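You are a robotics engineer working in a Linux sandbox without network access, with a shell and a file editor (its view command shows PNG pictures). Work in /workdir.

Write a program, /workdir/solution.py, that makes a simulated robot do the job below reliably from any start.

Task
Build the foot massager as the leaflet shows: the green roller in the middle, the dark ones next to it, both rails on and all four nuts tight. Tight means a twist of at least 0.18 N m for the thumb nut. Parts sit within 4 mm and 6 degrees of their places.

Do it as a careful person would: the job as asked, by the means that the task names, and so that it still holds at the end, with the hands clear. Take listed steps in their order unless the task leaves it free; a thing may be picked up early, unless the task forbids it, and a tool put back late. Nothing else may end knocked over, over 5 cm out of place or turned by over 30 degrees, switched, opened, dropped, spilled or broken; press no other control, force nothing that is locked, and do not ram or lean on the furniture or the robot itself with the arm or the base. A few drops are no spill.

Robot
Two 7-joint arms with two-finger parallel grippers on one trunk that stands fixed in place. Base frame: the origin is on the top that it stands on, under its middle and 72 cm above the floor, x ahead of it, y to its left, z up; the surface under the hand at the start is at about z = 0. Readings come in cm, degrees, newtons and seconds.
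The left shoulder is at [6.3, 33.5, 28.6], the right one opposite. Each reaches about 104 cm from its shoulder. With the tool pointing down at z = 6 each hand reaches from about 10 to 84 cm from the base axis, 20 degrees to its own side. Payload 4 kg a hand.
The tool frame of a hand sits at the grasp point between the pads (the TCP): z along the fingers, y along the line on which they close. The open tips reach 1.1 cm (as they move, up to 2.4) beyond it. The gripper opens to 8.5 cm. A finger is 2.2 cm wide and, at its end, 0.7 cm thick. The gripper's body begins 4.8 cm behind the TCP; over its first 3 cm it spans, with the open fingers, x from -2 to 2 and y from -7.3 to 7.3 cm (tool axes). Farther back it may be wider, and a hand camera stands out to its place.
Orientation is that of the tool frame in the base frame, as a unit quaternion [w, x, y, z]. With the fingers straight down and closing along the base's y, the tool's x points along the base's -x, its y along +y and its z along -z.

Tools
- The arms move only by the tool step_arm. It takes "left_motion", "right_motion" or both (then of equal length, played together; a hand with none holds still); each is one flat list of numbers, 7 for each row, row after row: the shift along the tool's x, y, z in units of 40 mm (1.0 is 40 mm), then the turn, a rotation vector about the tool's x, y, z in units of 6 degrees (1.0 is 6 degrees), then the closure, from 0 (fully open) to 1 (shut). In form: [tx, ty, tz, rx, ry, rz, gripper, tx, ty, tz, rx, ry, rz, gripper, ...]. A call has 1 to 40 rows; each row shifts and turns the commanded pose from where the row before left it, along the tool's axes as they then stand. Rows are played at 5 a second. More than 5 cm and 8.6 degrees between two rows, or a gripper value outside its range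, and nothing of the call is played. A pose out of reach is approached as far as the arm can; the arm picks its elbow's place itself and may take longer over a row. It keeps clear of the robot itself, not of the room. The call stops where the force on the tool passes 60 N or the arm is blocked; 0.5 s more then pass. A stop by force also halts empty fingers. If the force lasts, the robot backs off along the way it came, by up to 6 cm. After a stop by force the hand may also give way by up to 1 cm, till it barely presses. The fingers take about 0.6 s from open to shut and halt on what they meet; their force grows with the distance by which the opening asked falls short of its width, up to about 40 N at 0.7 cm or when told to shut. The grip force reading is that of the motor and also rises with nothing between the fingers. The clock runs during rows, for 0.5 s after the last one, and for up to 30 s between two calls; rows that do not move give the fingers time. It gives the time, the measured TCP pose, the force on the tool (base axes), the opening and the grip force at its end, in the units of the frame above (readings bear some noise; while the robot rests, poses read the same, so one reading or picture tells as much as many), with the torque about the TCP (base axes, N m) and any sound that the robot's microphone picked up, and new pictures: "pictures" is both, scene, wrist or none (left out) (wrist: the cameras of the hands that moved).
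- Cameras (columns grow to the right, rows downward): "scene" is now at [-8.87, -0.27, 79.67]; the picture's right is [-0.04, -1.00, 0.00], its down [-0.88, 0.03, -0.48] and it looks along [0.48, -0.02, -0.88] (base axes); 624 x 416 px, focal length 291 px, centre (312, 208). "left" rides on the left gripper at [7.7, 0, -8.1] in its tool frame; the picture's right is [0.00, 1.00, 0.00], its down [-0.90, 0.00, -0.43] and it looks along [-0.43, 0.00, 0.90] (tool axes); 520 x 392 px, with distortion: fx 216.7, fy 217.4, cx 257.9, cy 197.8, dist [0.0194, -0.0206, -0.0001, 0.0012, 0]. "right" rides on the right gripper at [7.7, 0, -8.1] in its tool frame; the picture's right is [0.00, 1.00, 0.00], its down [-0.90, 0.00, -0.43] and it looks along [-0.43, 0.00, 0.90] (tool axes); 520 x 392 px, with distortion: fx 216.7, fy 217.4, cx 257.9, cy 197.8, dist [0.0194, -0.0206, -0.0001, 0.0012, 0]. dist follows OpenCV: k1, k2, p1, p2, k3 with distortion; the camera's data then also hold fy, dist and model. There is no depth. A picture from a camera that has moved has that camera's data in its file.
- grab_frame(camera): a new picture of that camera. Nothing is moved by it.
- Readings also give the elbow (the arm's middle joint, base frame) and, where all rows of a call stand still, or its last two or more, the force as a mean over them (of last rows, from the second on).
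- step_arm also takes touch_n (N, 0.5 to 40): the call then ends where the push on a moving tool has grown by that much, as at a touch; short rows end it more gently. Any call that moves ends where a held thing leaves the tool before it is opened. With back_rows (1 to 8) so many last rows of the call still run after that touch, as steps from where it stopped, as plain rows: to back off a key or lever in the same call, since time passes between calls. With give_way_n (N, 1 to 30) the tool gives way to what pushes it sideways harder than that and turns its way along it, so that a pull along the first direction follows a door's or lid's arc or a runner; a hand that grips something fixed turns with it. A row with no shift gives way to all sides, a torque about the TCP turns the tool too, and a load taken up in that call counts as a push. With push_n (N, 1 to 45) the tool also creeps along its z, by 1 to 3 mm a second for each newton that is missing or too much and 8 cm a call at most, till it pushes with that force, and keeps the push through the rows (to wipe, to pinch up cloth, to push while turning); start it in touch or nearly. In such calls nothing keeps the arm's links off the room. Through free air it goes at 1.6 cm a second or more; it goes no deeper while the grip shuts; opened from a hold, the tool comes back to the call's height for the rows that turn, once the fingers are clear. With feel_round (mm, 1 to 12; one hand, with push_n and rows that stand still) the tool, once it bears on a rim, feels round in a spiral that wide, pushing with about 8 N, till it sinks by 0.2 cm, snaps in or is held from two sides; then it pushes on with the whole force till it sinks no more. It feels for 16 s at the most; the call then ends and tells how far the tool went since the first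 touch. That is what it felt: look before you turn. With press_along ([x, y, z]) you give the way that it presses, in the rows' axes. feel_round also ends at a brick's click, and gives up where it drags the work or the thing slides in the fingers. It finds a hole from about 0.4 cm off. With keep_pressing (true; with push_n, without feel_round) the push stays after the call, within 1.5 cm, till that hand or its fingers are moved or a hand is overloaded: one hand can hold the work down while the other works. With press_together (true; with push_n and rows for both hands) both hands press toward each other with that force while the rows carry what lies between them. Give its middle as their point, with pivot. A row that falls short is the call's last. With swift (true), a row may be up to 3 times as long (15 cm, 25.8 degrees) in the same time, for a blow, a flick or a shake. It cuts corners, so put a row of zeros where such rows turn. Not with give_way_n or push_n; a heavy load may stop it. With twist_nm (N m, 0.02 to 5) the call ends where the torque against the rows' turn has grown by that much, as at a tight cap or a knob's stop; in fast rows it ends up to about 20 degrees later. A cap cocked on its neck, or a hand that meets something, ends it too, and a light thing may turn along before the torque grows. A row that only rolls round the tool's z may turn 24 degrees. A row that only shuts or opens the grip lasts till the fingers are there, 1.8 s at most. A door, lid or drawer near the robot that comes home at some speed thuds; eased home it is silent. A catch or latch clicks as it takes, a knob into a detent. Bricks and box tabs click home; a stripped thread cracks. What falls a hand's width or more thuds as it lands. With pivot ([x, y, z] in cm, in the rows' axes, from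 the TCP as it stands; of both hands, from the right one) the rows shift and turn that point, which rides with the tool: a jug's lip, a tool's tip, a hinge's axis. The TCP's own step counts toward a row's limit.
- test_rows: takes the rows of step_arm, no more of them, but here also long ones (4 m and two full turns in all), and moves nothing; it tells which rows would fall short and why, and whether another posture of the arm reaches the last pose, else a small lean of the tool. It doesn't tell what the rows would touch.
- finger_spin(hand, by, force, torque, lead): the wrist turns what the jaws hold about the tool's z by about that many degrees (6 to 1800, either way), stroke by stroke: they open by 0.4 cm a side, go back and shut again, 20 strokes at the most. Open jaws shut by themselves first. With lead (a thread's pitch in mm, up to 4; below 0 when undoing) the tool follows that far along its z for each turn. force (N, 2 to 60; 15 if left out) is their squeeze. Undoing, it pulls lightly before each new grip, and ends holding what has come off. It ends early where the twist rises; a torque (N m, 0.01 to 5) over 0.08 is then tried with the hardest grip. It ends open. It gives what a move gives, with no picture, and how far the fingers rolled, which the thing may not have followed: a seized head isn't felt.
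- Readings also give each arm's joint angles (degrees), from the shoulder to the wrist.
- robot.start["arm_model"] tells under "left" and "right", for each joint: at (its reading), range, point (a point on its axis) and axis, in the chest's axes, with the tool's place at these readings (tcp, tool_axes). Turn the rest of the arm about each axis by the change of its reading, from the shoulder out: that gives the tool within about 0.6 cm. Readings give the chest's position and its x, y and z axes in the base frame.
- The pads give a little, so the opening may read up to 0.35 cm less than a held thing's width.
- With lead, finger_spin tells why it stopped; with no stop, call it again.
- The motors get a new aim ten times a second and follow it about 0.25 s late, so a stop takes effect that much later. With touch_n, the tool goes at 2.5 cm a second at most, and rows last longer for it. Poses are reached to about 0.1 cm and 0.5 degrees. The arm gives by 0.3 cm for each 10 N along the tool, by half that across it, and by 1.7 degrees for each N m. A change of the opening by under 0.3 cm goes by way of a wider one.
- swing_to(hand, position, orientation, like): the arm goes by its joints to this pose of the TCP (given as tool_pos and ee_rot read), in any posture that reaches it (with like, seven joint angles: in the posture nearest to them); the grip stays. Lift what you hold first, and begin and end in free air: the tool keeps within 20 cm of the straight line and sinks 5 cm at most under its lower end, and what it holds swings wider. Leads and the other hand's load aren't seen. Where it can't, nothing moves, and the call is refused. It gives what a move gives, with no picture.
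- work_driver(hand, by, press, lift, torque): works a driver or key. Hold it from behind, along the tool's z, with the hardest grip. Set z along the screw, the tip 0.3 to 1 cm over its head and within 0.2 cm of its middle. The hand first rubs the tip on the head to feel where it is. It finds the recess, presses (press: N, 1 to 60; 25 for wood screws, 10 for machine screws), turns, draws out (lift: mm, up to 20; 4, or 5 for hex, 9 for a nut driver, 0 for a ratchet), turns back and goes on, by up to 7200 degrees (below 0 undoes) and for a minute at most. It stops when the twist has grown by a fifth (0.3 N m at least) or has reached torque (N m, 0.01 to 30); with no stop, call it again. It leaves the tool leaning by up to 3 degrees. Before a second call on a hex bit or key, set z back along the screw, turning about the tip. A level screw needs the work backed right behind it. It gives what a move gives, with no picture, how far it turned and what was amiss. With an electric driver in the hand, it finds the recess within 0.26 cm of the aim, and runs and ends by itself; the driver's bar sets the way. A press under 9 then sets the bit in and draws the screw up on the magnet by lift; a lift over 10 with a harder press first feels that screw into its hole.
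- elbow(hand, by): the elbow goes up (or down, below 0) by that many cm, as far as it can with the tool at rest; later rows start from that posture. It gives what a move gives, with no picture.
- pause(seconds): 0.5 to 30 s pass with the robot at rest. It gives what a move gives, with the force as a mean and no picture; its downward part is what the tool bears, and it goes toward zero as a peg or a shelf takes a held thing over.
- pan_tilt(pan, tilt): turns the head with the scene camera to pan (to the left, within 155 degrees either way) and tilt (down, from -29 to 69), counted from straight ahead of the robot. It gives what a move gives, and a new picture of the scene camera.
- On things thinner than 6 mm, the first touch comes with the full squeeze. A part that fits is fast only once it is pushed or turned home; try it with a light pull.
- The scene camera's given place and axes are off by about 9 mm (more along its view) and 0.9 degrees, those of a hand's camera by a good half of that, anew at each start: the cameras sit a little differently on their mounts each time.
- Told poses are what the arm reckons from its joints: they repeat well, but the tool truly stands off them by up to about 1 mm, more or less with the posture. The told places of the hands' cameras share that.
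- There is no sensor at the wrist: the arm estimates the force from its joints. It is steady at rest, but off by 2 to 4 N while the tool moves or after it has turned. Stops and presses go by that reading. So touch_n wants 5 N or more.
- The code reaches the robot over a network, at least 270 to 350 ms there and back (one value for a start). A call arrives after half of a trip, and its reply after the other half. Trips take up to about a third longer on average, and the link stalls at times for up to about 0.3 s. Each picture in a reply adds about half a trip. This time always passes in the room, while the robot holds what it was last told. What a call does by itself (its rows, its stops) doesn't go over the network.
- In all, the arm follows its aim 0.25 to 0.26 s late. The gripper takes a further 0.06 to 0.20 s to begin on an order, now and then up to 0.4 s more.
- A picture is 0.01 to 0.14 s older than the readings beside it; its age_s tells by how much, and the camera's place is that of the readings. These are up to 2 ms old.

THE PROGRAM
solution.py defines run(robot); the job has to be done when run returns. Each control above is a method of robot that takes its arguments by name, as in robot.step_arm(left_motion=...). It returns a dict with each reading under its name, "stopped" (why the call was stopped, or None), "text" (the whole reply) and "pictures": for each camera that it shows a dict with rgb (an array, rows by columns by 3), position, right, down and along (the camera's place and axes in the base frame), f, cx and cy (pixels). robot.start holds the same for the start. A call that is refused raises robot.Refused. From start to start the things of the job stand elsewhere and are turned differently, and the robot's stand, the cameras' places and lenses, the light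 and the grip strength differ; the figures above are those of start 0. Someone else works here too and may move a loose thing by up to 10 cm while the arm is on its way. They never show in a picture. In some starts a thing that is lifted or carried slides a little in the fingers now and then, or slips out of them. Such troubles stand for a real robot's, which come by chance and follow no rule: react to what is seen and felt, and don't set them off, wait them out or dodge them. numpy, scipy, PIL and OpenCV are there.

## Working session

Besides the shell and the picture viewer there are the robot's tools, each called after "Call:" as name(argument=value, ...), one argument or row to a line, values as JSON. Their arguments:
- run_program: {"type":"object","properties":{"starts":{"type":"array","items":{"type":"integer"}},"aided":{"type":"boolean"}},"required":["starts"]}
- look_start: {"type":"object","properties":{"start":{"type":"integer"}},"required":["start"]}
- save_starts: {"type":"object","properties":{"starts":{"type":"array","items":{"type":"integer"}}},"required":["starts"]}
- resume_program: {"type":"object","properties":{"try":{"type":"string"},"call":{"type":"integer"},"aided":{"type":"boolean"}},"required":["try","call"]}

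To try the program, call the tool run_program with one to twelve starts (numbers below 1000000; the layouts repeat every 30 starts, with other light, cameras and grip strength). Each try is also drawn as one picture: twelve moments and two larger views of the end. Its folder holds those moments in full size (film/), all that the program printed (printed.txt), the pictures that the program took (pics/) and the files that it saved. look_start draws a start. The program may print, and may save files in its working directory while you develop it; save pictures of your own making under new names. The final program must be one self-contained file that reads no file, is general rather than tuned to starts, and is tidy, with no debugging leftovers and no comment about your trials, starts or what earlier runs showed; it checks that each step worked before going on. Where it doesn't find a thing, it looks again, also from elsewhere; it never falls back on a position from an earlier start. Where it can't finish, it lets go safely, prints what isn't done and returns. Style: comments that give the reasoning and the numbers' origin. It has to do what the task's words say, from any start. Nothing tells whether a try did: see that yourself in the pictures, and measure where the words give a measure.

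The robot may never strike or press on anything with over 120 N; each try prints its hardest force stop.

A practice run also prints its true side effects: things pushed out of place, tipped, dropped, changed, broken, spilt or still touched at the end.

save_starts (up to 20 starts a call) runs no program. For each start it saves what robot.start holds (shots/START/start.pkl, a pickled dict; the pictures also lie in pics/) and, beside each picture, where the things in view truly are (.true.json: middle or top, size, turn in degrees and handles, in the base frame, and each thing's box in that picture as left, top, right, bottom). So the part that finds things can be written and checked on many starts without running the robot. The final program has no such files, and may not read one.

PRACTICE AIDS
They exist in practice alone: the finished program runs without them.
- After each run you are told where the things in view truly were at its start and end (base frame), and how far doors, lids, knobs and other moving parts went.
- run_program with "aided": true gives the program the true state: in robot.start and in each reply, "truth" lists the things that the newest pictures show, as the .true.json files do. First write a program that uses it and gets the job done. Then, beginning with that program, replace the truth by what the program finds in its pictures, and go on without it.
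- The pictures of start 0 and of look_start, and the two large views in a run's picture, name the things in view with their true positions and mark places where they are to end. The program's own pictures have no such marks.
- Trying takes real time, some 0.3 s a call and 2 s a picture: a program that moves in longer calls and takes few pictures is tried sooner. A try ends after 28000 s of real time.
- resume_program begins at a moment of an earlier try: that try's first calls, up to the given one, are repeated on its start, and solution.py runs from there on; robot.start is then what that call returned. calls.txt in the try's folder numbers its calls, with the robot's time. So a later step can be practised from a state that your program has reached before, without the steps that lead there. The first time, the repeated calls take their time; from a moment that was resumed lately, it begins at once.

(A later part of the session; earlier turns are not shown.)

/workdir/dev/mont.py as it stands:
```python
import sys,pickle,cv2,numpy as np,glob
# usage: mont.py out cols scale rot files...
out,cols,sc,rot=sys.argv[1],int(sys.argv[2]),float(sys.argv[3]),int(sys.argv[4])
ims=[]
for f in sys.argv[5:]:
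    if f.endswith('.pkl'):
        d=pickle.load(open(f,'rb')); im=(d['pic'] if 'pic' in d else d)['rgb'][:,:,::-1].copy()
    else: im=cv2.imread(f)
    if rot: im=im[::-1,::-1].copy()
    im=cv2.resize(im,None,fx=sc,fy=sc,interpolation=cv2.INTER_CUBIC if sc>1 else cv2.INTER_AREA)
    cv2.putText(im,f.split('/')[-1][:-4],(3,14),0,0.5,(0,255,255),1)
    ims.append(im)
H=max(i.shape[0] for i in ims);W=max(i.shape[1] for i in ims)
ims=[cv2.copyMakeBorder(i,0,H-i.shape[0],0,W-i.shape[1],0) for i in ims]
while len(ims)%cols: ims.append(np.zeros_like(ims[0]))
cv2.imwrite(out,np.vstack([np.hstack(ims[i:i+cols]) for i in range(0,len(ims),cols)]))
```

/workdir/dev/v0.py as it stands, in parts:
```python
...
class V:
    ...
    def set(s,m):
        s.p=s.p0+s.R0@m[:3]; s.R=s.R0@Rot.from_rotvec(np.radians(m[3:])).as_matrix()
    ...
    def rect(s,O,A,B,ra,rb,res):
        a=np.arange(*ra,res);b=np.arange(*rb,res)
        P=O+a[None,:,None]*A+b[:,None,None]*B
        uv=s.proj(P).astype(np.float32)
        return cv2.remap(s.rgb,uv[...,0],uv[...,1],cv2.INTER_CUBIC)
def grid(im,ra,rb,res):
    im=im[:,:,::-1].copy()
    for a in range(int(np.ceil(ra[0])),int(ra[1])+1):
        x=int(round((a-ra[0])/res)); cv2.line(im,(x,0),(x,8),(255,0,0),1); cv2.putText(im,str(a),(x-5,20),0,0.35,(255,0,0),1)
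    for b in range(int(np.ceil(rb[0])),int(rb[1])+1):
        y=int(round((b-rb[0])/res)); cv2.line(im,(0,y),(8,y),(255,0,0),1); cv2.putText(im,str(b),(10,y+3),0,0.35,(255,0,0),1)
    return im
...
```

View /workdir/start0/pics/000_scene.png

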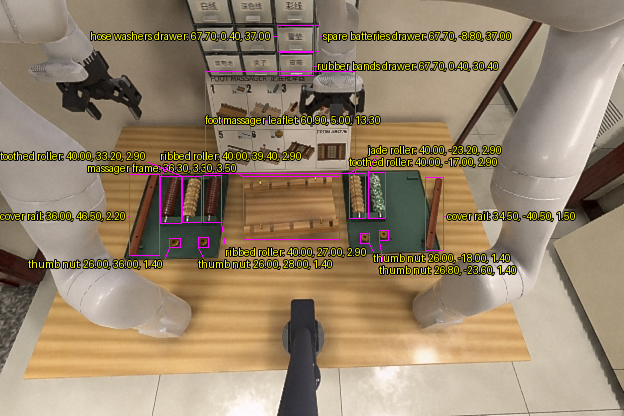

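```bash
cd /workdir; ls runs/006_start0 runs/007_start0; python dev/mont.py v/a.png 2 1.8 1 runs/006_start0/rail_over.pkl runs/006_start0/rail_down.pkl runs/006_start0/rail_after.pkl runs/007_start0/a0.pkl; grep -n -i -B2 -A6 "rail" runs/006_start0/printed.txt | cut -c1-250 | head -5; grep -n "left go\|grip left\|^ left" runs/006_start0/printed.txt | cut -c1-200 | tail -28
```

```text
runs/006_start0:
calls.txt
film
film.png
jade_after.pkl
jade_over.pkl
jade_pre.pkl
nut_down.pkl
nut_in.pkl
nut_over.pkl
nut_pre.pkl
nut_spin.pkl
pics
printed.txt
rail_after.pkl
rail_down.pkl
rail_in.pkl
rail_over.pkl
rail_pre.pkl
rib1_over.pkl
rib2_over.pkl
solution.py
to1_over.pkl
to2_after.pkl
to2_over.pkl
to2_pre.pkl

runs/007_start0:
a0.pkl
a1.pkl
a2.pkl
calls.txt
film
film.png
nut_down.pkl
nut_in.pkl
nut_over.pkl
nut_pre.pkl
nut_spin.pkl
pics
printed.txt
solution.py
126-strokes: 0
127-stopped: the jaws are shut, and hold nothing
128:   TRUTH [('massager frame', [36.3, 3.3, 3.5], -86.0, 0), ('cover rail', [43.7, 3.8, 6.0], 94.0, 10), ('cover rail', [34.5, -40.5, 1.5], -22.0, 5), ('thumb nut', [26.0, 28.0, 1.4], -90.0, 0), ('thumb nut', [26.0, 36.0, 1.4], -90.0, 0), ('thumb nu
42:left go [40.  33.2 13. ] err [0.   0.07 0.05] [-0.46 -0.   -0.11] F [-0.7, -0.5, -2.0] w 3.44 39.8 t 79.6 None [14.0, 19.7, 19.2, 121.6, -10.6, 40.2, 12.3]
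43:left go [35.5  14.47 13.  ] err [ 0.01  0.08 -0.17] [ 0.23 -0.11 -0.45] F [-0.4, -1.5, -1.0] w 3.44 40.1 t 82.2 None [44.5, 20.7, 16.0, 120.3, -8.3, 40.1, -26.8]
44:left go [35.5  14.47  8.93] err [-0.04 -0.04 -0.01] [-0.24  0.34  0.36] F [-1.8, -2.1, -1.8] w 3.44 40.1 t 83.2 None [42.2, 25.8, 13.8, 122.7, -11.5, 32.9, -24.4]
45:left go [35.5  14.47  5.13] err [0.03 0.07 0.35] [-0.11 -0.12  0.01] F [-0.4, 1.2, 1.0] w 3.44 39.7 t 86.5 stopped in row 8 (left hand): the force on the tool changed by as much as was asked; the c
46: left [35.53, 14.54, 5.48] [0.001, 0.999, 0.035, 0.001] F [-0.4, 1.2, 1.0] [-0.25, -0.14, -0.01] w 3.44 39.7 t 86.5 stopped in row 8 (left hand): the force on the tool changed by as much as was ask
47:grip left [35.53, 14.53, 5.47] [-0.004, 0.999, 0.035, 0.002] F [-1.0, 1.6, 0.0] [-0.24, -0.21, 0.1] w 4.6 0.0 t 87.9 None {'left_mean force': [-1.03, 1.65, 0.65], 'right_mean force': [1.03, 1.93, 0
48:left go [35.5  14.47 13.  ] err [-0.02  0.03 -0.02] [-0.23 -0.12  0.13] F [0.0, 1.3, 0.1] w 4.6 0.0 t 89.3 None [44.1, 20.3, 15.7, 120.4, -8.5, 40.1, -26.9]
49:left go [36 33 15] err [0.03 0.   0.07] [-0.23  0.11 -0.34] F [-1.5, 0.9, 1.1] w 4.6 0.0 t 91.4 None [16.4, 12.9, 20.0, 126.4, -6.9, 41.7, 8.7]
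61:left go [38.8 46.5 12. ] err [-0.04 -0.06 -0.03] [ 0.23  0.11 -0.  ] F [-0.5, 0.5, 0.7] w 4.01 0.1 t 112.3 None [-6.2, 22.7, 20.9, 120.0, -12.2, 39.3, 35.1]
62:left go [38.8  46.5   4.03] err [-0.03 -0.08  0.09] [-0.34 -0.11  0.11] F [-0.8, 1.3, 2.0] w 4.01 0.1 t 113.9 None [-12.6, 33.2, 13.9, 124.0, -19.1, 24.8, 41.6]
63:grip left [38.76, 46.41, 4.12] [0.003, 1.0, 0.001, 0.002] F [-0.9, 0.9, 1.6] [-0.02, -0.07, -0.17] w 1.99 40.2 t 115.7 None {'left_mean force': [-0.75, 1.49, 1.97], 'right_mean force': [-0.38, 1.94
64:left go [38.8 46.5 14. ] err [ 0.02  0.   -0.01] [0.23 0.   0.11] F [-0.8, 1.8, -0.5] w 1.99 39.5 t 118.2 None [-4.7, 20.3, 22.7, 118.5, -11.1, 43.1, 34.2]
65:left go [43.47  6.61 14.  ] err [-0.12 -0.01  0.02] [-0.01  0.16 -0.44] F [0.3, 2.3, 1.1] w 1.99 39.9 t 121.7 None [70.2, 39.9, 56.4, 100.0, -37.7, 61.2, -94.3]
66:left go [43.47  6.61  9.83] err [ 0.02  0.   -0.02] [-0.08  0.08  0.13] F [1.2, 1.7, -0.5] w 1.99 39.0 t 123.0 None [67.9, 43.5, 52.9, 102.4, -41.6, 55.9, -91.7]
67:left go [43.47  6.61  9.83] err [ 0.   -0.02 -0.  ] [-0.01  0.16 -0.03] F [1.0, 1.9, 0.6] w 1.99 40.5 t 124.5 None [68.0, 43.5, 52.9, 102.4, -41.6, 56.0, -91.7]
68:left go [43.47  6.61  6.93] err [ 0.01 -0.05  1.2 ] [ 0.08  0.08 -0.03] F [-0.7, 0.9, 0.8] w 1.99 40.1 t 126.8 stopped in row 7 (left hand): the force on the tool changed by as much as was asked; t
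69: left [43.48, 6.56, 8.13] [-0.001, 0.682, 0.731, 0.0] F [-0.7, 0.9, 0.8] [-0.24, 0.2, -0.17] w 1.99 40.1 t 126.8 stopped in row 7 (left hand): the force on the tool changed by as much as was asked;
70:grip left [43.47, 6.57, 8.14] [0.002, 0.681, 0.732, 0.003] F [-1.4, 0.4, 0.2] [-0.16, 0.08, -0.2] w 2.96 0.2 t 129.1 None {'left_mean force': [-1.56, 0.87, 0.21], 'right_mean force': [0.33, -1.1, -
71:left go [43.47  6.61 14.  ] err [-0.02  0.05 -0.14] [ 0.08  0.08 -0.03] F [-0.8, -1.3, 0.2] w 2.96 0.0 t 131.1 None [69.6, 39.8, 55.4, 99.9, -37.1, 60.8, -95.2]
72:left go [26 28 14] err [0.08 0.   0.11] [-0.19  0.17 -0.08] F [-0.5, -1.8, 0.6] w 3.95 0.1 t 134.6 None [68.6, 3.4, 59.2, 142.5, -5.2, 36.0, -50.2]
73:left go [26.  28.   3.5] err [0.05 0.01 5.82] [-0.19  0.17  0.03] F [-1.7, -0.5, -0.5] w 3.95 0.1 t 137.7 None [-21.2, 17.9, -41.8, 144.9, 28.9, 24.5, -91.0]
74:grip left [26.04, 28.02, 9.31] [0.001, 0.924, 0.383, -0.002] F [-1.1, 0.0, -0.5] [-0.13, 0.0, -0.11] w 0.0 32.1 t 139.7 None {'left_mean force': [-1.25, -0.09, -0.38], 'right_mean force': [0.81, -1
75:left go [26 28 14] err [0.06 0.   0.01] [-0.02 -0.26  0.03] F [-1.0, -0.9, -1.4] w 0.0 32.0 t 141.7 None [-37.3, 7.6, -54.8, 140.2, 10.8, 35.6, -71.1]
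76:left go [43.08 12.2  14.  ] err [ 0.   -0.02 -0.15] [0.32 0.17 0.13] F [-1.0, -0.8, -0.6] w 0.0 32.0 t 144.1 None [13.0, 29.8, -23.4, 104.1, 15.2, 49.5, -137.6]
77:left go [43.08 12.2  10.5 ] err [-0.05 -0.01  0.04] [-0.24 -0.09 -0.03] F [-2.5, -0.5, -1.2] w 0.0 32.4 t 145.3 None [12.8, 32.9, -23.4, 106.9, 18.1, 43.6, -140.1]
78:left go [43.08 12.2  10.5 ] err [-0.06 -0.02  0.02] [ 0.08  0.08 -0.03] F [-1.7, 0.1, -1.3] w 0.0 32.3 t 146.8 None [13.1, 33.2, -23.3, 106.5, 18.1, 44.2, -140.1]
79:left go [43.08 12.2   8.7 ] err [0.04 0.03 0.59] [ 0.08  0.08 -0.03] F [0.6, -0.3, 0.8] w 0.0 29.9 t 149.1 stopped in row 7 (left hand): the force on the tool changed by as much as was asked; the c
80: left [43.12, 12.23, 9.29] [-0.001, 0.682, 0.731, 0.0] F [0.6, -0.3, 0.8] [-0.06, 0.09, 0.11] w 0.0 29.9 t 149.1 stopped in row 7 (left hand): the force on the tool changed by as much as was asked;
```

View /workdir/v/a.png

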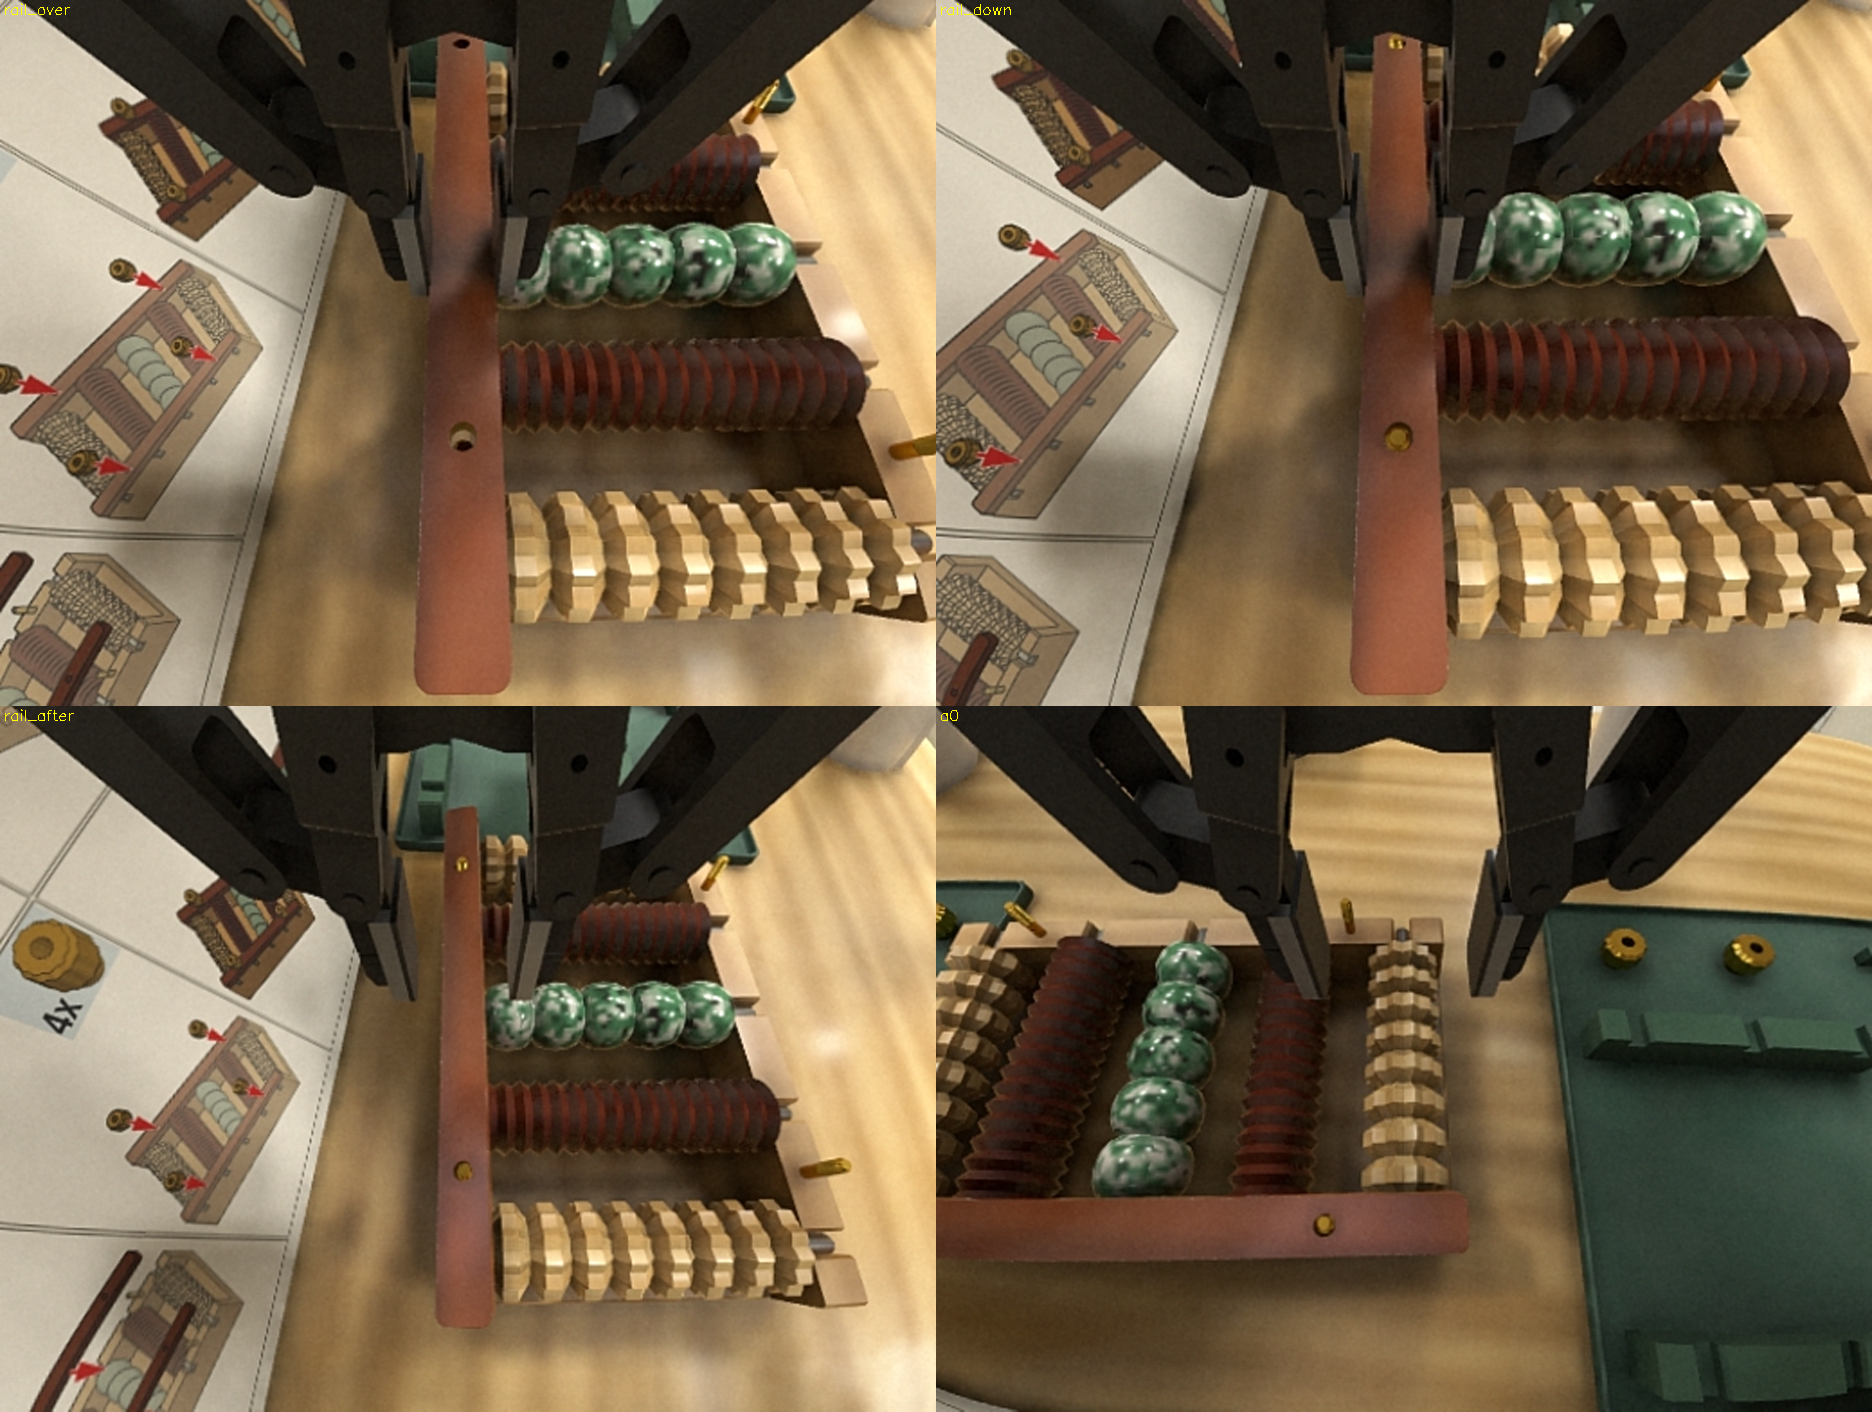

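```bash
cd /workdir; cat > dev/base1.py <<'EOF'
import numpy as np, cv2, pickle, os
from scipy.spatial.transform import Rotation as Rot
np.set_printoptions(precision=2,suppress=True,linewidth=200)
def q2R(q): return Rot.from_quat([q[1],q[2],q[3],q[0]]).as_matrix()
DOWN=np.diag([-1.,1,-1])
def rz(a): return Rot.from_euler('z',a,degrees=True).as_matrix()
def ry(a): return Rot.from_euler('y',a,degrees=True).as_matrix()
def rx(a): return Rot.from_euler('x',a,degrees=True).as_matrix()
def down(yaw=0,pitch=0): return rz(yaw)@ry(pitch)@DOWN
def tip(w): return 1.1-4.4+np.sqrt(5.749**2-(3.7-(8.51-w)/2)**2)
def cl(w): return float(np.clip(1-w/8.51,0,1))
class Arm:
    def __init__(s,robot,h):
        s.r=robot; s.h=h; s.last=robot.start; s.sync()
        s.g=1. if s.last[h+'_finger_force']>5 else cl(s.last[h+'_gripper_width'])
    def pose(s): return np.array(s.last[s.h+'_tool_pos']),q2R(s.last[s.h+'_ee_rot'])
    def sync(s): s.p,s.R=s.pose()
    def rows(s,p1,R1=None,w=None,step=4.0,rstep=8.0):
        p0,R0=s.p,s.R; p1=np.array(p1,float); R1=R0 if R1 is None else R1
        rv=Rot.from_matrix(R0.T@R1).as_rotvec()
        n=max(1,int(np.ceil(max(np.linalg.norm(p1-p0)/step,np.degrees(np.linalg.norm(rv))/rstep))))
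        if w is not None: s.g=cl(w)
        out=[];R=R0
        for i in range(n):
            out.append(list(R.T@(p1-p0)/n/4)+list(np.degrees(rv)/n/6)+[s.g])
            R=R@Rot.from_rotvec(rv/n).as_matrix()
        s.p,s.R=p1,R1
        return out
    def play(s,rows,tag='',**kw):
        for i in range(0,len(rows),40):
            s.last=s.r.step_arm(**{s.h+'_motion':[float(v) for r in rows[i:i+40] for v in r]},**kw)
            if s.last['stopped']: break
        s.show(tag)
        if s.last['stopped']: s.p=s.pose()[0]
        return s.last
    def show(s,tag=''):
        r=s.last;h=s.h;q,Q=s.pose()
        print(tag,h,'at',q,'err',q-s.p,np.degrees(Rot.from_matrix(Q@s.R.T).as_rotvec()),'F',r[h+'_contact_force'],r[h+'_ft_torque'],'w',r[h+'_gripper_width'],r[h+'_finger_force'],'t',r['clock'],(r['stopped'] or '')[:110],{k:v for k,v in r.items() if k not in s.r.start and 'allow' not in k and 'stopped' not in k and 'mean' not in k and k!='truth'})
    def go(s,p,R=None,w=None,step=4.0,rstep=8.0,tag='go',**kw): return s.play(s.rows(p,R,w,step,rstep),tag,**kw)
    def path(s,*wps,**kw):
        rows=[]
        for w in wps: rows+=s.rows(*w)
        return s.play(rows,'path',**kw)
    def grip(s,w):
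        s.g=cl(w); s.play([[0,0,0,0,0,0,s.g]],'grip')
    def turn(s,deg,dz=0,step=20,**kw):
        n=int(np.ceil(abs(deg)/step)); rows=[[0,0,dz/n/4,0,0,deg/n/6,s.g]]*n
        s.p=s.p+s.R[:,2]*dz; s.R=s.R@rz(deg)
        r=s.play(rows,'turn',**kw)
        if r['stopped'] or 'push_n' in kw:
            q,Q=s.pose(); a=Rot.from_matrix(s.R.T@Q).as_rotvec(); M=s.R.T@Q
            s.R=s.R@rz(np.degrees(np.arctan2(M[1,0],M[0,0]))); s.p=s.p+s.R[:,2]*((q-s.p)@s.R[:,2])
        return r
    def look(s,name,names=()):
        r=s.r.grab_frame(camera=s.h); pic=r['pictures'][s.h]
        pickle.dump({'pic':pic,'truth':r.get('truth'),'pose':(s.last[s.h+'_tool_pos'],s.last[s.h+'_ee_rot'])},open(name+'.pkl','wb'))
        if names: print('   TRUTH',name,[(t['name'],t['centre'],t['yaw'],t['tilt']) for t in r['truth'] if any(n in t['name'] for n in names) and abs(t['centre'][1]-3)<17])
        return pic
O=np.array([36.28,3.3,0]);F=rz(-86)
def W(x,y,z): return O+F@[x,y,z]
EOF
cat dev/base1.py > solution.py; cat >> solution.py <<'EOF'
def run(robot):
    a=Arm(robot,'left')
    dz=tip(3.4)-0.9
    a.go(W(-2.8,7.4,14),down(-86))
    a.go(W(3,-6.5,12),down(-86)); a.look('near',['rail'])
    a.go(W(3,6.3,12),down(-86)); a.look('far',['rail'])
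    for k in (2,1,0,-1,-2):
        a.go(W(5.6*k,-1,12),down(-176),w=4.6)
        a.go(W(5.6*k,-1,4+dz),step=2); a.grip(0)
        a.go(W(5.6*k,-1.2,4+dz)); a.grip(4.6)
        a.go(W(5.6*k,-1,12)); a.look(f'k{k}',['rail','roller','frame'])
    a.go(W(3,-6.5,12),down(-86)); a.look('near2',['rail'])
    a.go(W(3,6.3,12),down(-86)); a.look('far2',['rail'])
EOF
```

```text
(no output)
```

Call:
resume_program(
  try="runs/006_start0",
  call=79,
  aided=true,
)

```text
start 0: the program ran to its end; ended at 194 s after 44 calls; force stops 0; side effects: none; picture: runs/008_start0/film.png
truly, at the start (base frame, cm): massager frame middle [36.3, 3.3, 3.5], turned -86.0 degrees; ribbed roller middle [40.0, 39.4, 2.9], turned -90.0 degrees; toothed roller middle [40.0, 33.2, 2.9], turned -90.0 degrees; ribbed roller middle [40.0, 27.0, 2.9], turned -90.0 degrees; cover rail middle [36.0, 46.5, 2.2], turned 0.0 degrees; toothed roller middle [40.0, -17.0, 2.9], turned -90.0 degrees; jade roller middle [40.0, -23.2, 2.9], turned -90.0 degrees; cover rail middle [34.5, -40.5, 1.5], turned -22.0 degrees; thumb nut middle [26.0, 28.0, 1.4], turned -90.0 degrees; thumb nut middle [26.0, 36.0, 1.4], turned -90.0 degrees; thumb nut middle [26.0, -18.0, 1.4], turned -90.0 degrees; thumb nut middle [26.8, -23.6, 1.4], turned -131.0 degrees; rubber bands drawer middle [67.7, 0.4, 30.4], slid to 0.0 (shut 0.0, open 9.0); spare batteries drawer middle [67.7, -8.8, 37.0], slid to 0.0 (shut 0.0, open 9.0); hose washers drawer middle [67.7, 0.4, 37.0], slid to 0.0 (shut 0.0, open 9.0); foot massager leaflet middle [60.9, 5.0, 13.3], turned -90.0 degrees
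truly, at the end (base frame, cm): massager frame middle [36.3, 3.3, 3.5], turned -86.0 degrees; ribbed roller middle [35.8, 8.9, 4.0], turned -86.0 degrees; toothed roller middle [35.4, 14.4, 4.0], turned -86.0 degrees; ribbed roller middle [36.6, -2.3, 4.0], turned -86.0 degrees; cover rail middle [43.6, 3.8, 5.3], turned 94.0 degrees; toothed roller middle [37.0, -7.9, 4.0], turned -86.0 degrees; jade roller middle [36.2, 3.3, 4.0], turned -86.0 degrees; cover rail middle [34.5, -40.5, 1.5], turned -22.0 degrees; thumb nut middle [26.0, 28.0, 1.4], turned -90.0 degrees; thumb nut middle [26.0, -18.0, 1.4], turned -90.0 degrees; thumb nut middle [26.8, -23.6, 1.4], turned -131.0 degrees; green spares tray middle [36.0, -26.5, 1.6], turned -90.0 degrees; foot massager leaflet middle [60.9, 5.0, 13.3], turned -90.0 degrees; spare pegs drawer middle [67.7, 9.6, 30.4], slid to 0.0 (shut 0.0, open 9.0); odds and ends drawer middle [67.7, -8.8, 30.4], slid to 0.0 (shut 0.0, open 9.0); hose washers drawer middle [67.7, 0.4, 37.0], slid to 0.0 (shut 0.0, open 9.0)
truly, parts that move: rubber bands drawer slides from 0 (shut) to 90 (open) mm: 0 at the start, 0 to 0 on the way, 0 at the end; spare batteries drawer slides from 0 (shut) to 90 (open) mm: 0 at the start, 0 to 0 on the way, 0 at the end; hose washers drawer slides from 0 (shut) to 90 (open) mm: 0 at the start, 0 to 0 on the way, 0 at the end; odds and ends drawer slides from 0 (shut) to 90 (open) mm: 0 at the start, 0 to 0 on the way, 0 at the end; spare pegs drawer slides from 0 (shut) to 90 (open) mm: 0 at the start, 0 to 0 on the way, 0 at the end
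0.8] [0.07, 0.21, 0.17] w 4.64 0.0 t 172.8  {}
grip left at [34.93  8.8   5.51] err [ 0.04 -0.02  0.08] [-0.12  0.11 -0.1 ] F [-3.5, -1.4, 0.0] [0.05, -0.24, -0.02] w 3.44 39.9 t 174.8  {}
go left at [34.88  8.81  5.51] err [0.19 0.01 0.08] [-0.23 -0.01 -0.1 ] F [0.8, 1.1, 0.6] [-0.38, 0.0, 0.0] w 3.44 39.7 t 175.9  {}
grip left at [34.7   8.76  5.61] err [ 0.01 -0.04  0.18] [-0.23 -0.01 -0.1 ] F [-0.5, -0.1, 0.3] [-0.03, 0.17, -0.1] w 4.6 0.1 t 177.1  {}
go left at [34.91  8.79 12.09] err [ 0.02 -0.03  0.09] [-0.23 -0.12  0.01] F [-0.7, -0.7, -0.7] [0.0, 0.1, 0.03] w 4.6 0.1 t 178.3  {}
   TRUTH k-1 [('massager frame', [36.3, 3.3, 3.5], -86.0, 0), ('ribbed roller', [35.8, 8.9, 4.0], -86.0, 0), ('toothed roller', [35.6, 14.5, 4.0], -86.0, 0), ('ribbed roller', [36.6, -2.3, 4.0], -86.0, 0), ('cover rail', [43.7, 3.8, 5.7], 94.0, 6), ('toothed roller', [37.0, -7.9, 4.0], -86.0, 0), ('jade roller', [36.2, 3.3, 4.0], -86.0, 0)]
go left at [34.51 14.39 12.12] err [ 0.01 -0.01  0.12] [-0.46 -0.02 -0.1 ] F [-0.5, -0.2, 0.0] [0.05, 0.16, 0.06] w 4.6 0.1 t 180.1  {}
go left at [34.48 14.41  5.49] err [-0.02  0.01  0.06] [-0.11 -0.    0.01] F [-2.6, 0.0, -0.1] [-0.09, -0.16, 0.09] w 4.6 0.0 t 181.8  {}
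grip left at [34.47 14.4   5.54] err [-0.03 -0.    0.11] [-0.23 -0.01  0.01] F [-2.3, 0.1, -0.7] [-0.07, -0.05, 0.05] w 3.4 39.8 t 183.2  {}
go left at [34.36 14.36  5.54] err [ 0.06 -0.03  0.11] [-0.11 -0.    0.13] F [-0.2, 1.4, 0.0] [0.23, 0.1, 0.18] w 3.4 40.0 t 184.3  {}
grip left at [34.36 14.37  5.53] err [ 0.06 -0.02  0.1 ] [-0.23 -0.01  0.13] F [-2.2, -0.1, -1.1] [-0.05, -0.06, 0.01] w 4.6 0.1 t 185.7  {}
go left at [34.55 14.39 12.09] err [ 0.05 -0.01  0.09] [-0.34 -0.13  0.01] F [-2.5, -1.4, -1.5] [0.04, 0.03, -0.01] w 4.6 0.1 t 187.0  {}
   TRUTH k-2 [('massager frame', [36.3, 3.3, 3.5], -86.0, 0), ('ribbed roller', [35.8, 8.9, 4.0], -86.0, 0), ('toothed roller', [35.4, 14.4, 4.0], -86.0, 0), ('ribbed roller', [36.6, -2.3, 4.0], -86.0, 0), ('cover rail', [43.6, 3.8, 5.3], 94.0, 0), ('toothed roller', [37.0, -7.9, 4.0], -86.0, 0), ('jade roller', [36.2, 3.3, 4.0], -86.0, 0)]
go left at [30.02 -0.14 12.09] err [0.01 0.01 0.09] [ 0.09 -0.24 -0.11] F [-1.4, -1.0, 0.0] [0.07, 0.01, -0.09] w 4.6 0.0 t 190.8  {}
   TRUTH near2 [('cover rail', [43.6, 3.8, 5.3], 94.0, 0)]
go left at [42.75  0.78 12.08] err [-0.02  0.03  0.08] [ 0.08  0.08 -0.27] F [-1.2, 0.6, -0.4] [-0.21, -0.02, -0.02] w 4.6 0.0 t 192.9  {}
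   TRUTH far2 [('cover rail', [43.6, 3.8, 5.3], 94.0, 0)]
```

```bash
cd /workdir; cut -c1-420 runs/008_start0/printed.txt | head -34; cat > /tmp/g.py <<'EOF'
import sys; sys.path.insert(0,'dev')
from v0 import *
x=np.load('dev/cal0.npy'); O=np.array([x[0],x[1],0]);F=rz(x[3]); print(x[:14])
ims=[]
for n,y in (('near',-6.5),('far',6.5),('near2',-6.5),('far2',6.5)):
    v=V(f'runs/008_start0/{n}.pkl'); v.set(x[20:26]); print((v.p-O)@F)
    ra,rb=(-14,14),(y-1.5,y+1.5)
    ims.append(grid(v.rect(O+[0,0,5.2],F[:,0],F[:,1],ra,rb,0.016),ra,rb,0.016))
cv2.imwrite('v/a.png',np.vstack([i[:187] for i in ims]))
EOF
python /tmp/g.py
```

```text
go left at [43.47  6.59 14.03] err [ 0.   -0.02  0.03] [0.08 0.08 0.13] F [-1.6, -0.8, 0.8] [-0.01, 0.05, -0.1] w 2.96 0.0 t 132.7  {}
go left at [29.96 -0.15 12.11] err [-0.05 -0.    0.11] [0.16 0.01 0.13] F [0.3, -1.5, 1.3] [0.21, 0.23, -0.02] w 2.96 0.0 t 134.5  {}
   TRUTH near [('cover rail', [43.7, 3.8, 6.0], 94.0, 10)]
go left at [42.79  0.72 12.02] err [ 0.02 -0.03  0.02] [ 0.07  0.25 -0.03] F [-1.6, -1.0, -0.6] [0.1, -0.11, -0.05] w 2.96 0.0 t 136.8  {}
   TRUTH far [('cover rail', [43.7, 3.8, 6.0], 94.0, 10)]
go left at [36.06 -7.97 12.18] err [-0.   -0.03  0.18] [-0.13  0.34 -0.22] F [-3.5, -0.4, -0.7] [-0.07, -0.16, -0.12] w 4.56 0.1 t 141.4  {}
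go left at [36.05 -7.93  5.58] err [-0.01  0.01  0.15] [-0.01  0.34 -0.1 ] F [-1.8, -1.6, 0.4] [0.29, 0.01, -0.15] w 4.56 0.0 t 143.0  {}
grip left at [36.05 -7.96  5.55] err [-0.01 -0.02  0.12] [-0.01  0.34 -0.22] F [-1.7, -0.4, -0.7] [0.16, 0.07, -0.1] w 3.44 39.0 t 144.8  {}
go left at [36.   -7.92  5.56] err [0.14 0.04 0.13] [-0.12  0.23 -0.22] F [-0.1, -2.2, -3.3] [0.23, -0.26, 0.01] w 3.44 40.0 t 145.8  {}
grip left at [35.87 -7.95  5.57] err [0.01 0.01 0.14] [-0.12  0.23 -0.22] F [-3.6, -0.9, -1.5] [0.08, -0.2, -0.06] w 4.6 0.0 t 147.3  {}
go left at [36.   -8.01 12.03] err [-0.06 -0.07  0.03] [-0.12  0.23 -0.22] F [-1.3, 0.0, 0.8] [0.0, 0.16, 0.08] w 4.6 0.1 t 149.3  {}
   TRUTH k2 [('massager frame', [36.3, 3.3, 3.5], -86.0, 0), ('ribbed roller', [35.9, 8.9, 4.0], -86.0, 0), ('toothed roller', [35.6, 14.5, 4.0], -86.0, 0), ('ribbed roller', [36.7, -2.2, 4.0], -86.0, 0), ('cover rail', [43.7, 3.8, 6.0], 94.0, 10), ('toothed roller', [37.0, -7.9, 4.0], -86.0, 0), ('jade roller', [36.2, 3.4, 4.0], -86.0, 3)]
go left at [35.64 -2.37 12.11] err [-0.03 -0.01  0.11] [-0.24  0.22 -0.1 ] F [-1.3, -2.7, -0.9] [0.4, 0.03, -0.11] w 4.6 0.1 t 151.2  {}
go left at [35.65 -2.42  5.6 ] err [-0.02 -0.06  0.17] [-0.12  0.23 -0.1 ] F [-2.1, 0.5, 0.3] [-0.28, -0.13, 0.01] w 4.6 0.0 t 153.6  {}
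grip left at [35.65 -2.37  5.59] err [-0.02 -0.01  0.16] [ 0.11  0.23 -0.1 ] F [-0.6, -0.8, 1.1] [0.02, -0.01, 0.05] w 3.44 39.7 t 155.6  {}
go left at [35.52 -2.37  5.6 ] err [0.05 0.   0.17] [ 0.11  0.23 -0.1 ] F [-0.2, -0.9, -0.9] [-0.04, -0.06, -0.12] w 3.44 39.5 t 156.7  {}
grip left at [35.45 -2.39  5.58] err [-0.02 -0.02  0.15] [ 0.11  0.23 -0.1 ] F [-1.7, -1.2, -0.7] [0.13, -0.04, 0.05] w 4.6 0.1 t 158.4  {}
go left at [35.64 -2.34 12.2 ] err [-0.03  0.02  0.2 ] [-0.23  0.11 -0.1 ] F [-1.9, -1.3, -2.0] [0.16, 0.04, 0.12] w 4.6 0.1 t 159.8  {}
   TRUTH k1 [('massager frame', [36.3, 3.3, 3.5], -86.0, 0), ('ribbed roller', [35.8, 8.9, 4.0], -86.0, 0), ('toothed roller', [35.6, 14.5, 4.0], -86.0, 0), ('ribbed roller', [36.6, -2.3, 4.0], -86.0, 0), ('cover rail', [43.7, 3.8, 6.0], 94.0, 10), ('toothed roller', [37.0, -7.9, 4.0], -86.0, 0), ('jade roller', [36.2, 3.4, 4.0], -86.0, 3)]
go left at [35.28  3.24 12.1 ] err [-0.    0.01  0.1 ] [-0.35  0.1  -0.1 ] F [-1.8, 0.2, 0.4] [-0.06, -0.02, 0.04] w 4.6 0.1 t 161.6  {}
go left at [35.27  3.22  5.58] err [-0.01 -0.01  0.15] [-0.12  0.11 -0.1 ] F [-2.5, -2.0, 1.5] [0.21, -0.1, -0.13] w 4.6 0.1 t 163.2  {}
grip left at [35.25  3.24  5.62] err [-0.03  0.01  0.19] [-0.11 -0.   -0.1 ] F [-1.4, -0.9, 0.4] [0.1, -0.16, -0.04] w 3.44 39.3 t 165.0  {}
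go left at [35.19  3.23  5.62] err [0.11 0.01 0.19] [-0.11 -0.   -0.1 ] F [1.5, -0.8, 1.2] [-0.02, 0.22, 0.05] w 3.44 39.1 t 166.1  {}
grip left at [35.1   3.21  5.56] err [ 0.02 -0.01  0.13] [-0.23 -0.01 -0.1 ] F [-2.5, -0.2, -0.3] [0.01, -0.23, 0.02] w 4.64 0.1 t 168.0  {}
go left at [35.36  3.22 12.15] err [ 0.08 -0.01  0.15] [-0.23 -0.01 -0.1 ] F [-2.5, -1.6, -1.5] [0.22, -0.15, 0.05] w 4.64 0.1 t 169.3  {}
   TRUTH k0 [('massager frame', [36.3, 3.3, 3.5], -86.0, 0), ('ribbed roller', [35.8, 8.9, 4.0], -86.0, 0), ('toothed roller', [35.6, 14.5, 4.0], -86.0, 0), ('ribbed roller', [36.6, -2.3, 4.0], -86.0, 0), ('cover rail', [43.7, 3.8, 5.7], 94.0, 6), ('toothed roller', [37.0, -7.9, 4.0], -86.0, 0), ('jade roller', [36.2, 3.3, 4.0], -86.0, 0)]
go left at [34.93  8.81 12.13] err [ 0.04 -0.01  0.13] [-0.23 -0.01 -0.1 ] F [-1.3, -1.4, -0.3] [0.22, -0.04, -0.02] w 4.64 0.1 t 171.2  {}
go left at [34.95  8.77  5.47] err [ 0.06 -0.05  0.04] [-0.12  0.11 -0.1 ] F [-1.2, -0.2, -0.8] [0.07, 0.21, 0.17] w 4.64 0.0 t 172.8  {}
grip left at [34.93  8.8   5.51] err [ 0.04 -0.02  0.08] [-0.12  0.11 -0.1 ] F [-3.5, -1.4, 0.0] [0.05, -0.24, -0.02] w 3.44 39.9 t 174.8  {}
go left at [34.88  8.81  5.51] err [0.19 0.01 0.08] [-0.23 -0.01 -0.1 ] F [0.8, 1.1, 0.6] [-0.38, 0.0, 0.0] w 3.44 39.7 t 175.9  {}
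grip left at [34.7   8.76  5.61] err [ 0.01 -0.04  0.18] [-0.23 -0.01 -0.1 ] F [-0.5, -0.1, 0.3] [-0.03, 0.17, -0.1] w 4.6 0.1 t 177.1  {}
go left at [34.91  8.79 12.09] err [ 0.02 -0.03  0.09] [-0.23 -0.12  0.01] F [-0.7, -0.7, -0.7] [0.0, 0.1, 0.03] w 4.6 0.1 t 178.3  {}
   TRUTH k-1 [('massager frame', [36.3, 3.3, 3.5], -86.0, 0), ('ribbed roller', [35.8, 8.9, 4.0], -86.0, 0), ('toothed roller', [35.6, 14.5, 4.0], -86.0, 0), ('ribbed roller', [36.6, -2.3, 4.0], -86.0, 0), ('cover rail', [43.7, 3.8, 5.7], 94.0, 6), ('toothed roller', [37.0, -7.9, 4.0], -86.0, 0), ('jade roller', [36.2, 3.3, 4.0], -86.0, 0)]
go left at [34.51 14.39 12.12] err [ 0.01 -0.01  0.12] [-0.46 -0.02 -0.1 ] F [-0.5, -0.2, 0.0] [0.05, 0.16, 0.06] w 4.6 0.1 t 180.1  {}
[ 36.28    3.306   0.    -85.975   4.849   8.311   6.487   5.607   0.573  13.38    8.408   7.393   0.265   6.9  ]
[-4.707 -6.612 20.556]
[-4.705  6.23  20.466]
[-4.778 -6.607 20.526]
[-4.738  6.202 20.516]
```

View /workdir/v/a.png

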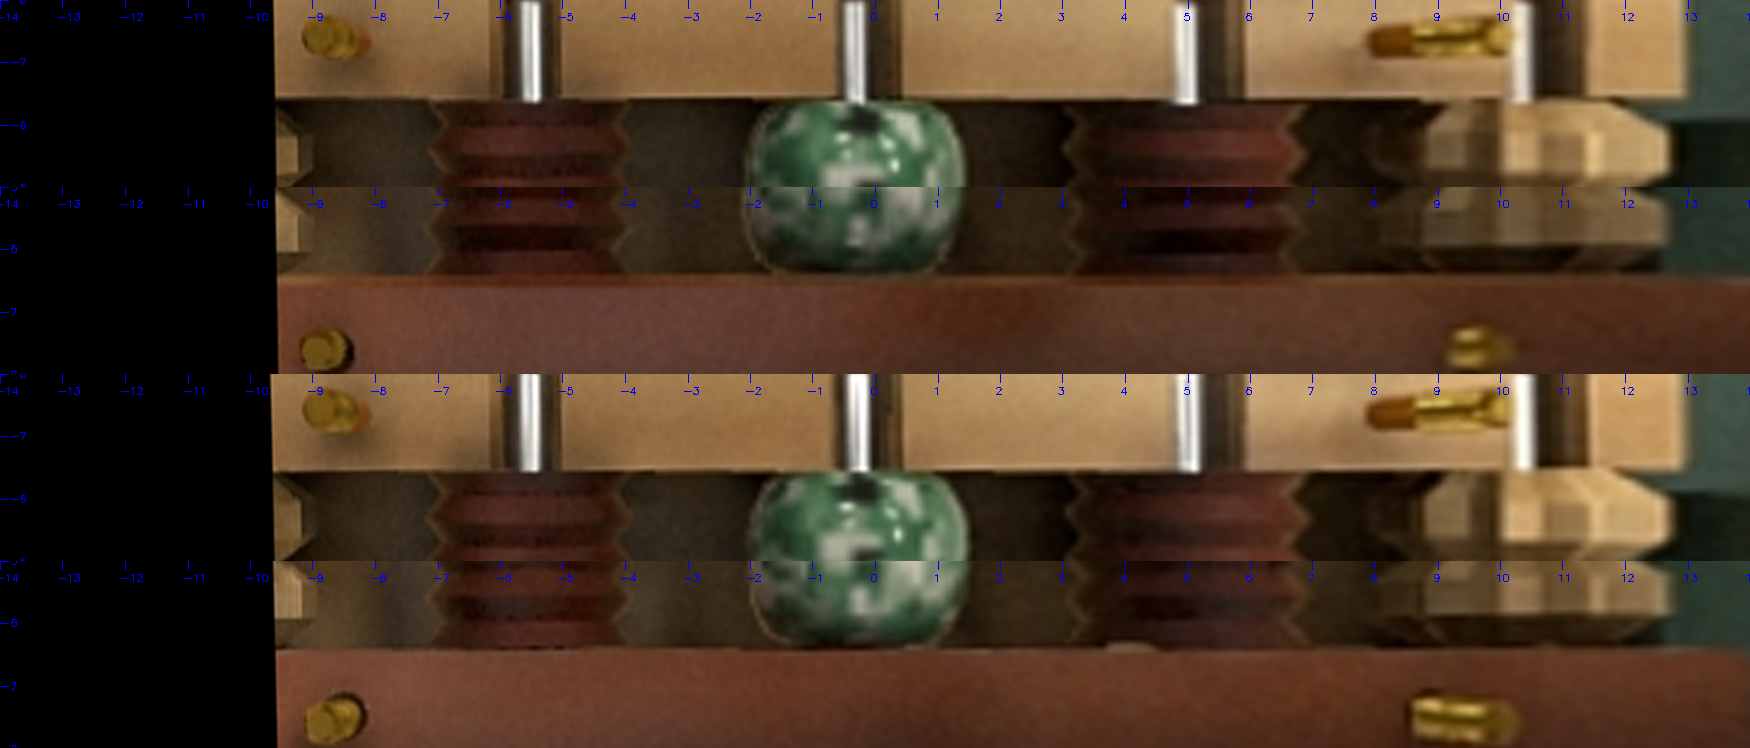

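```bash
cd /workdir; tail -3 runs/008_start0/calls.txt; head -2 runs/008_start0/calls.txt; cat dev/base1.py > solution.py; cat >> solution.py <<'EOF'
def run(robot):
    a=Arm(robot,'left')
    dz=tip(2.0)
    a.go(W(-2.8,7.4,12),down(-86),w=3.0)
    a.go(W(-2.8,7.4,4.95+dz),step=2); a.grip(0)
    a.go(W(-2.8,7.4,12),step=1)
    a.go(W(-2.8,-7.4,12))
    a.go(W(-2.8,-7.4,7.4+dz),step=2); a.look('over')
    a.go(W(-2.8,-7.4,4.6+dz),step=.4,touch_n=6)
    for n in (10,20,30,45):
        a.play([[0,0,0,0,0,0,1]]*8,f'push{n}',push_n=n)
    a.look('pushed',['rail','roller','frame'])
    a.sync(); a.R=down(-86)
    a.go(W(-2.8,-7.4,12),step=1)
    # lean: inner edge down
    for lean in (8,):
        Rl=F@rx(-lean)@F.T
        c=lambda z: W(-2.8,-7.4,z)+Rl@[0,0,dz-.3]
        a.go(c(8),Rl@down(-86),step=2); a.look('lean')
        a.go(c(5.0),step=.4,touch_n=8); a.look('lean2',['rail','roller','frame'])
EOF
```

```text
121 191.1 s grab_frame
122 192.9 s step_arm
123 193.2 s grab_frame
1 3.1 s step_arm
2 6.4 s step_arm
```

Call:
resume_program(
  try="runs/008_start0",
  call=123,
  aided=true,
)

```text
start 0: the program ran to its end; ended at 222 s after 18 calls; force stops 0; side effects: massager frame is still touched; massager rail0 is still touched; picture: runs/009_start0/film.png
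truly, at the start (base frame, cm): massager frame middle [36.3, 3.3, 3.5], turned -86.0 degrees; ribbed roller middle [40.0, 39.4, 2.9], turned -90.0 degrees; toothed roller middle [40.0, 33.2, 2.9], turned -90.0 degrees; ribbed roller middle [40.0, 27.0, 2.9], turned -90.0 degrees; cover rail middle [36.0, 46.5, 2.2], turned 0.0 degrees; toothed roller middle [40.0, -17.0, 2.9], turned -90.0 degrees; jade roller middle [40.0, -23.2, 2.9], turned -90.0 degrees; cover rail middle [34.5, -40.5, 1.5], turned -22.0 degrees; thumb nut middle [26.0, 28.0, 1.4], turned -90.0 degrees; thumb nut middle [26.0, 36.0, 1.4], turned -90.0 degrees; thumb nut middle [26.0, -18.0, 1.4], turned -90.0 degrees; thumb nut middle [26.8, -23.6, 1.4], turned -131.0 degrees; rubber bands drawer middle [67.7, 0.4, 30.4], slid to 0.0 (shut 0.0, open 9.0); spare batteries drawer middle [67.7, -8.8, 37.0], slid to 0.0 (shut 0.0, open 9.0); hose washers drawer middle [67.7, 0.4, 37.0], slid to 0.0 (shut 0.0, open 9.0); foot massager leaflet middle [60.9, 5.0, 13.3], turned -90.0 degrees
truly, at the end (base frame, cm): massager frame middle [36.3, 3.3, 3.5], turned -86.0 degrees; ribbed roller middle [35.8, 8.9, 4.0], turned -86.0 degrees; toothed roller middle [35.4, 14.4, 4.0], turned -86.0 degrees; ribbed roller middle [36.6, -2.3, 4.0], turned -86.0 degrees; cover rail middle [29.2, 2.9, 7.4], turned 94.0 degrees; toothed roller middle [37.0, -7.9, 4.0], turned -86.0 degrees; jade roller middle [36.2, 3.3, 4.0], turned -86.0 degrees; cover rail middle [34.5, -40.5, 1.5], turned -22.0 degrees; thumb nut middle [26.0, 28.0, 1.4], turned -90.0 degrees; thumb nut middle [26.0, 36.0, 1.4], turned -90.0 degrees; thumb nut middle [26.0, -18.0, 1.4], turned -90.0 degrees; thumb nut middle [26.8, -23.6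, 1.4], turned -131.0 degrees; green spares tray middle [36.0, -26.5, 1.6], turned -90.0 degrees; foot massager leaflet middle [60.9, 5.0, 13.3], turned -90.0 degrees; green roller tray middle [36.0, 36.5, 1.6], turned -90.0 degrees; odds and ends drawer middle [67.7, -8.8, 30.4], slid to 0.0 (shut 0.0, open 9.0)
truly, parts that move: rubber bands drawer slides from 0 (shut) to 90 (open) mm: 0 at the start, 0 to 0 on the way, 0 at the end; spare batteries drawer slides from 0 (shut) to 90 (open) mm: 0 at the start, 0 to 0 on the way, 0 at the end; hose washers drawer slides from 0 (shut) to 90 (open) mm: 0 at the start, 0 to 0 on the way, 0 at the end; odds and ends drawer slides from 0 (shut) to 90 (open) mm: 0 at the start, 0 to 0 on the way, 0 at the end
1, 0.14, -0.07] w 1.99 39.7 t 197.5  {}
go left at [43.47  6.52 11.99] err [ 0.   -0.09 -0.01] [0.07 0.41 0.05] F [0.3, -1.6, -1.9] [0.02, 0.25, -0.2] w 1.99 39.9 t 199.4  {}
go left at [28.64  5.46 12.02] err [-0.06 -0.12  0.02] [-0.01  0.32  0.13] F [-0.5, -1.7, -0.6] [-0.16, 0.05, -0.04] w 1.99 39.3 t 201.2  {}
go left at [28.71  5.53  9.93] err [ 0.01 -0.05  0.1 ] [-0.01  0.32  0.13] F [0.2, -0.2, -0.2] [-0.05, 0.12, 0.08] w 1.99 39.9 t 202.4  {}
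go left at [28.79  5.49  8.42] err [ 0.09 -0.09  1.39] [-0.49  0.14 -0.11] F [0.1, 0.0, 0.5] [-0.01, -0.18, -0.02] w 1.99 40.0 t 205.0 stopped in row 6 (left hand): the force on the tool changed by as much as was asked; the commanded pose now li {}
push10 left at [28.75  5.47  8.41] err [-0.04 -0.02 -0.01] [-0.32 -0.01 -0.03] F [-3.4, 1.8, 9.9] [-0.13, -0.38, -0.14] w 1.99 39.8 t 207.4  {}
push20 left at [28.72  5.47  8.28] err [-0.07 -0.02 -0.14] [-0.24 -0.09 -0.11] F [-3.6, 2.8, 18.9] [0.15, -0.3, -0.08] w 1.99 39.7 t 209.9  {}
push30 left at [28.73  5.45  8.12] err [-0.06 -0.04 -0.3 ] [-0.24 -0.09 -0.03] F [-5.6, 3.9, 29.7] [0.2, -0.22, -0.06] w 2.07 40.0 t 212.3  {}
push45 left at [28.73  5.53  5.84] err [-0.06  0.04 -2.58] [-0.23 -0.41  0.13] F [-2.7, 6.8, 29.5] [0.01, -0.26, -0.09] w 2.07 39.3 t 214.8  {}
   TRUTH pushed [('massager frame', [36.3, 3.3, 3.5], -86.0, 0), ('ribbed roller', [35.8, 8.9, 4.0], -86.0, 5), ('toothed roller', [35.4, 14.5, 4.0], -86.0, 5), ('ribbed roller', [36.6, -2.3, 4.0], -86.0, 5), ('cover rail', [28.9, 2.9, 6.0], 94.0, 10), ('toothed roller', [37.0, -7.9, 4.0], -86.0, 4), ('jade roller', [36.2, 3.3, 4.0], -86.0, 35)]
go left at [28.73  5.6  10.87] err [ 0.03  0.02 -1.13] [-0.09  0.24  0.21] F [0.0, 0.0, -1.6] [-0.15, -0.09, -0.1] w 2.03 39.5 t 217.6  {}
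go left at [28.99  5.55  8.98] err [-0.01 -0.05 -1.13] [-0.13  0.19  0.07] F [-1.5, -1.4, -2.3] [-0.04, -0.42, -0.09] w 2.03 39.8 t 218.6  {}
go left at [28.96  5.53  7.26] err [-0.04 -0.07  0.15] [-0.04  0.11  0.06] F [2.9, 1.9, 1.8] [-0.26, 0.45, 0.07] w 2.03 39.9 t 221.3 stopped in row 6 (left hand): the force on the tool changed by as much as was asked; the commanded pose now li {}
   TRUTH lean2 [('massager frame', [36.3, 3.3, 3.5], -86.0, 0), ('ribbed roller', [35.8, 8.9, 4.0], -86.0, 0), ('toothed roller', [35.4, 14.4, 4.0], -86.0, 0), ('ribbed roller', [36.6, -2.3, 4.0], -86.0, 0), ('cover rail', [29.2, 2.9, 7.4], 94.0, 1), ('toothed roller', [37.0, -7.9, 4.0], -86.0, 0), ('jade roller', [36.2, 3.3, 4.0], -86.0, 40)]
```

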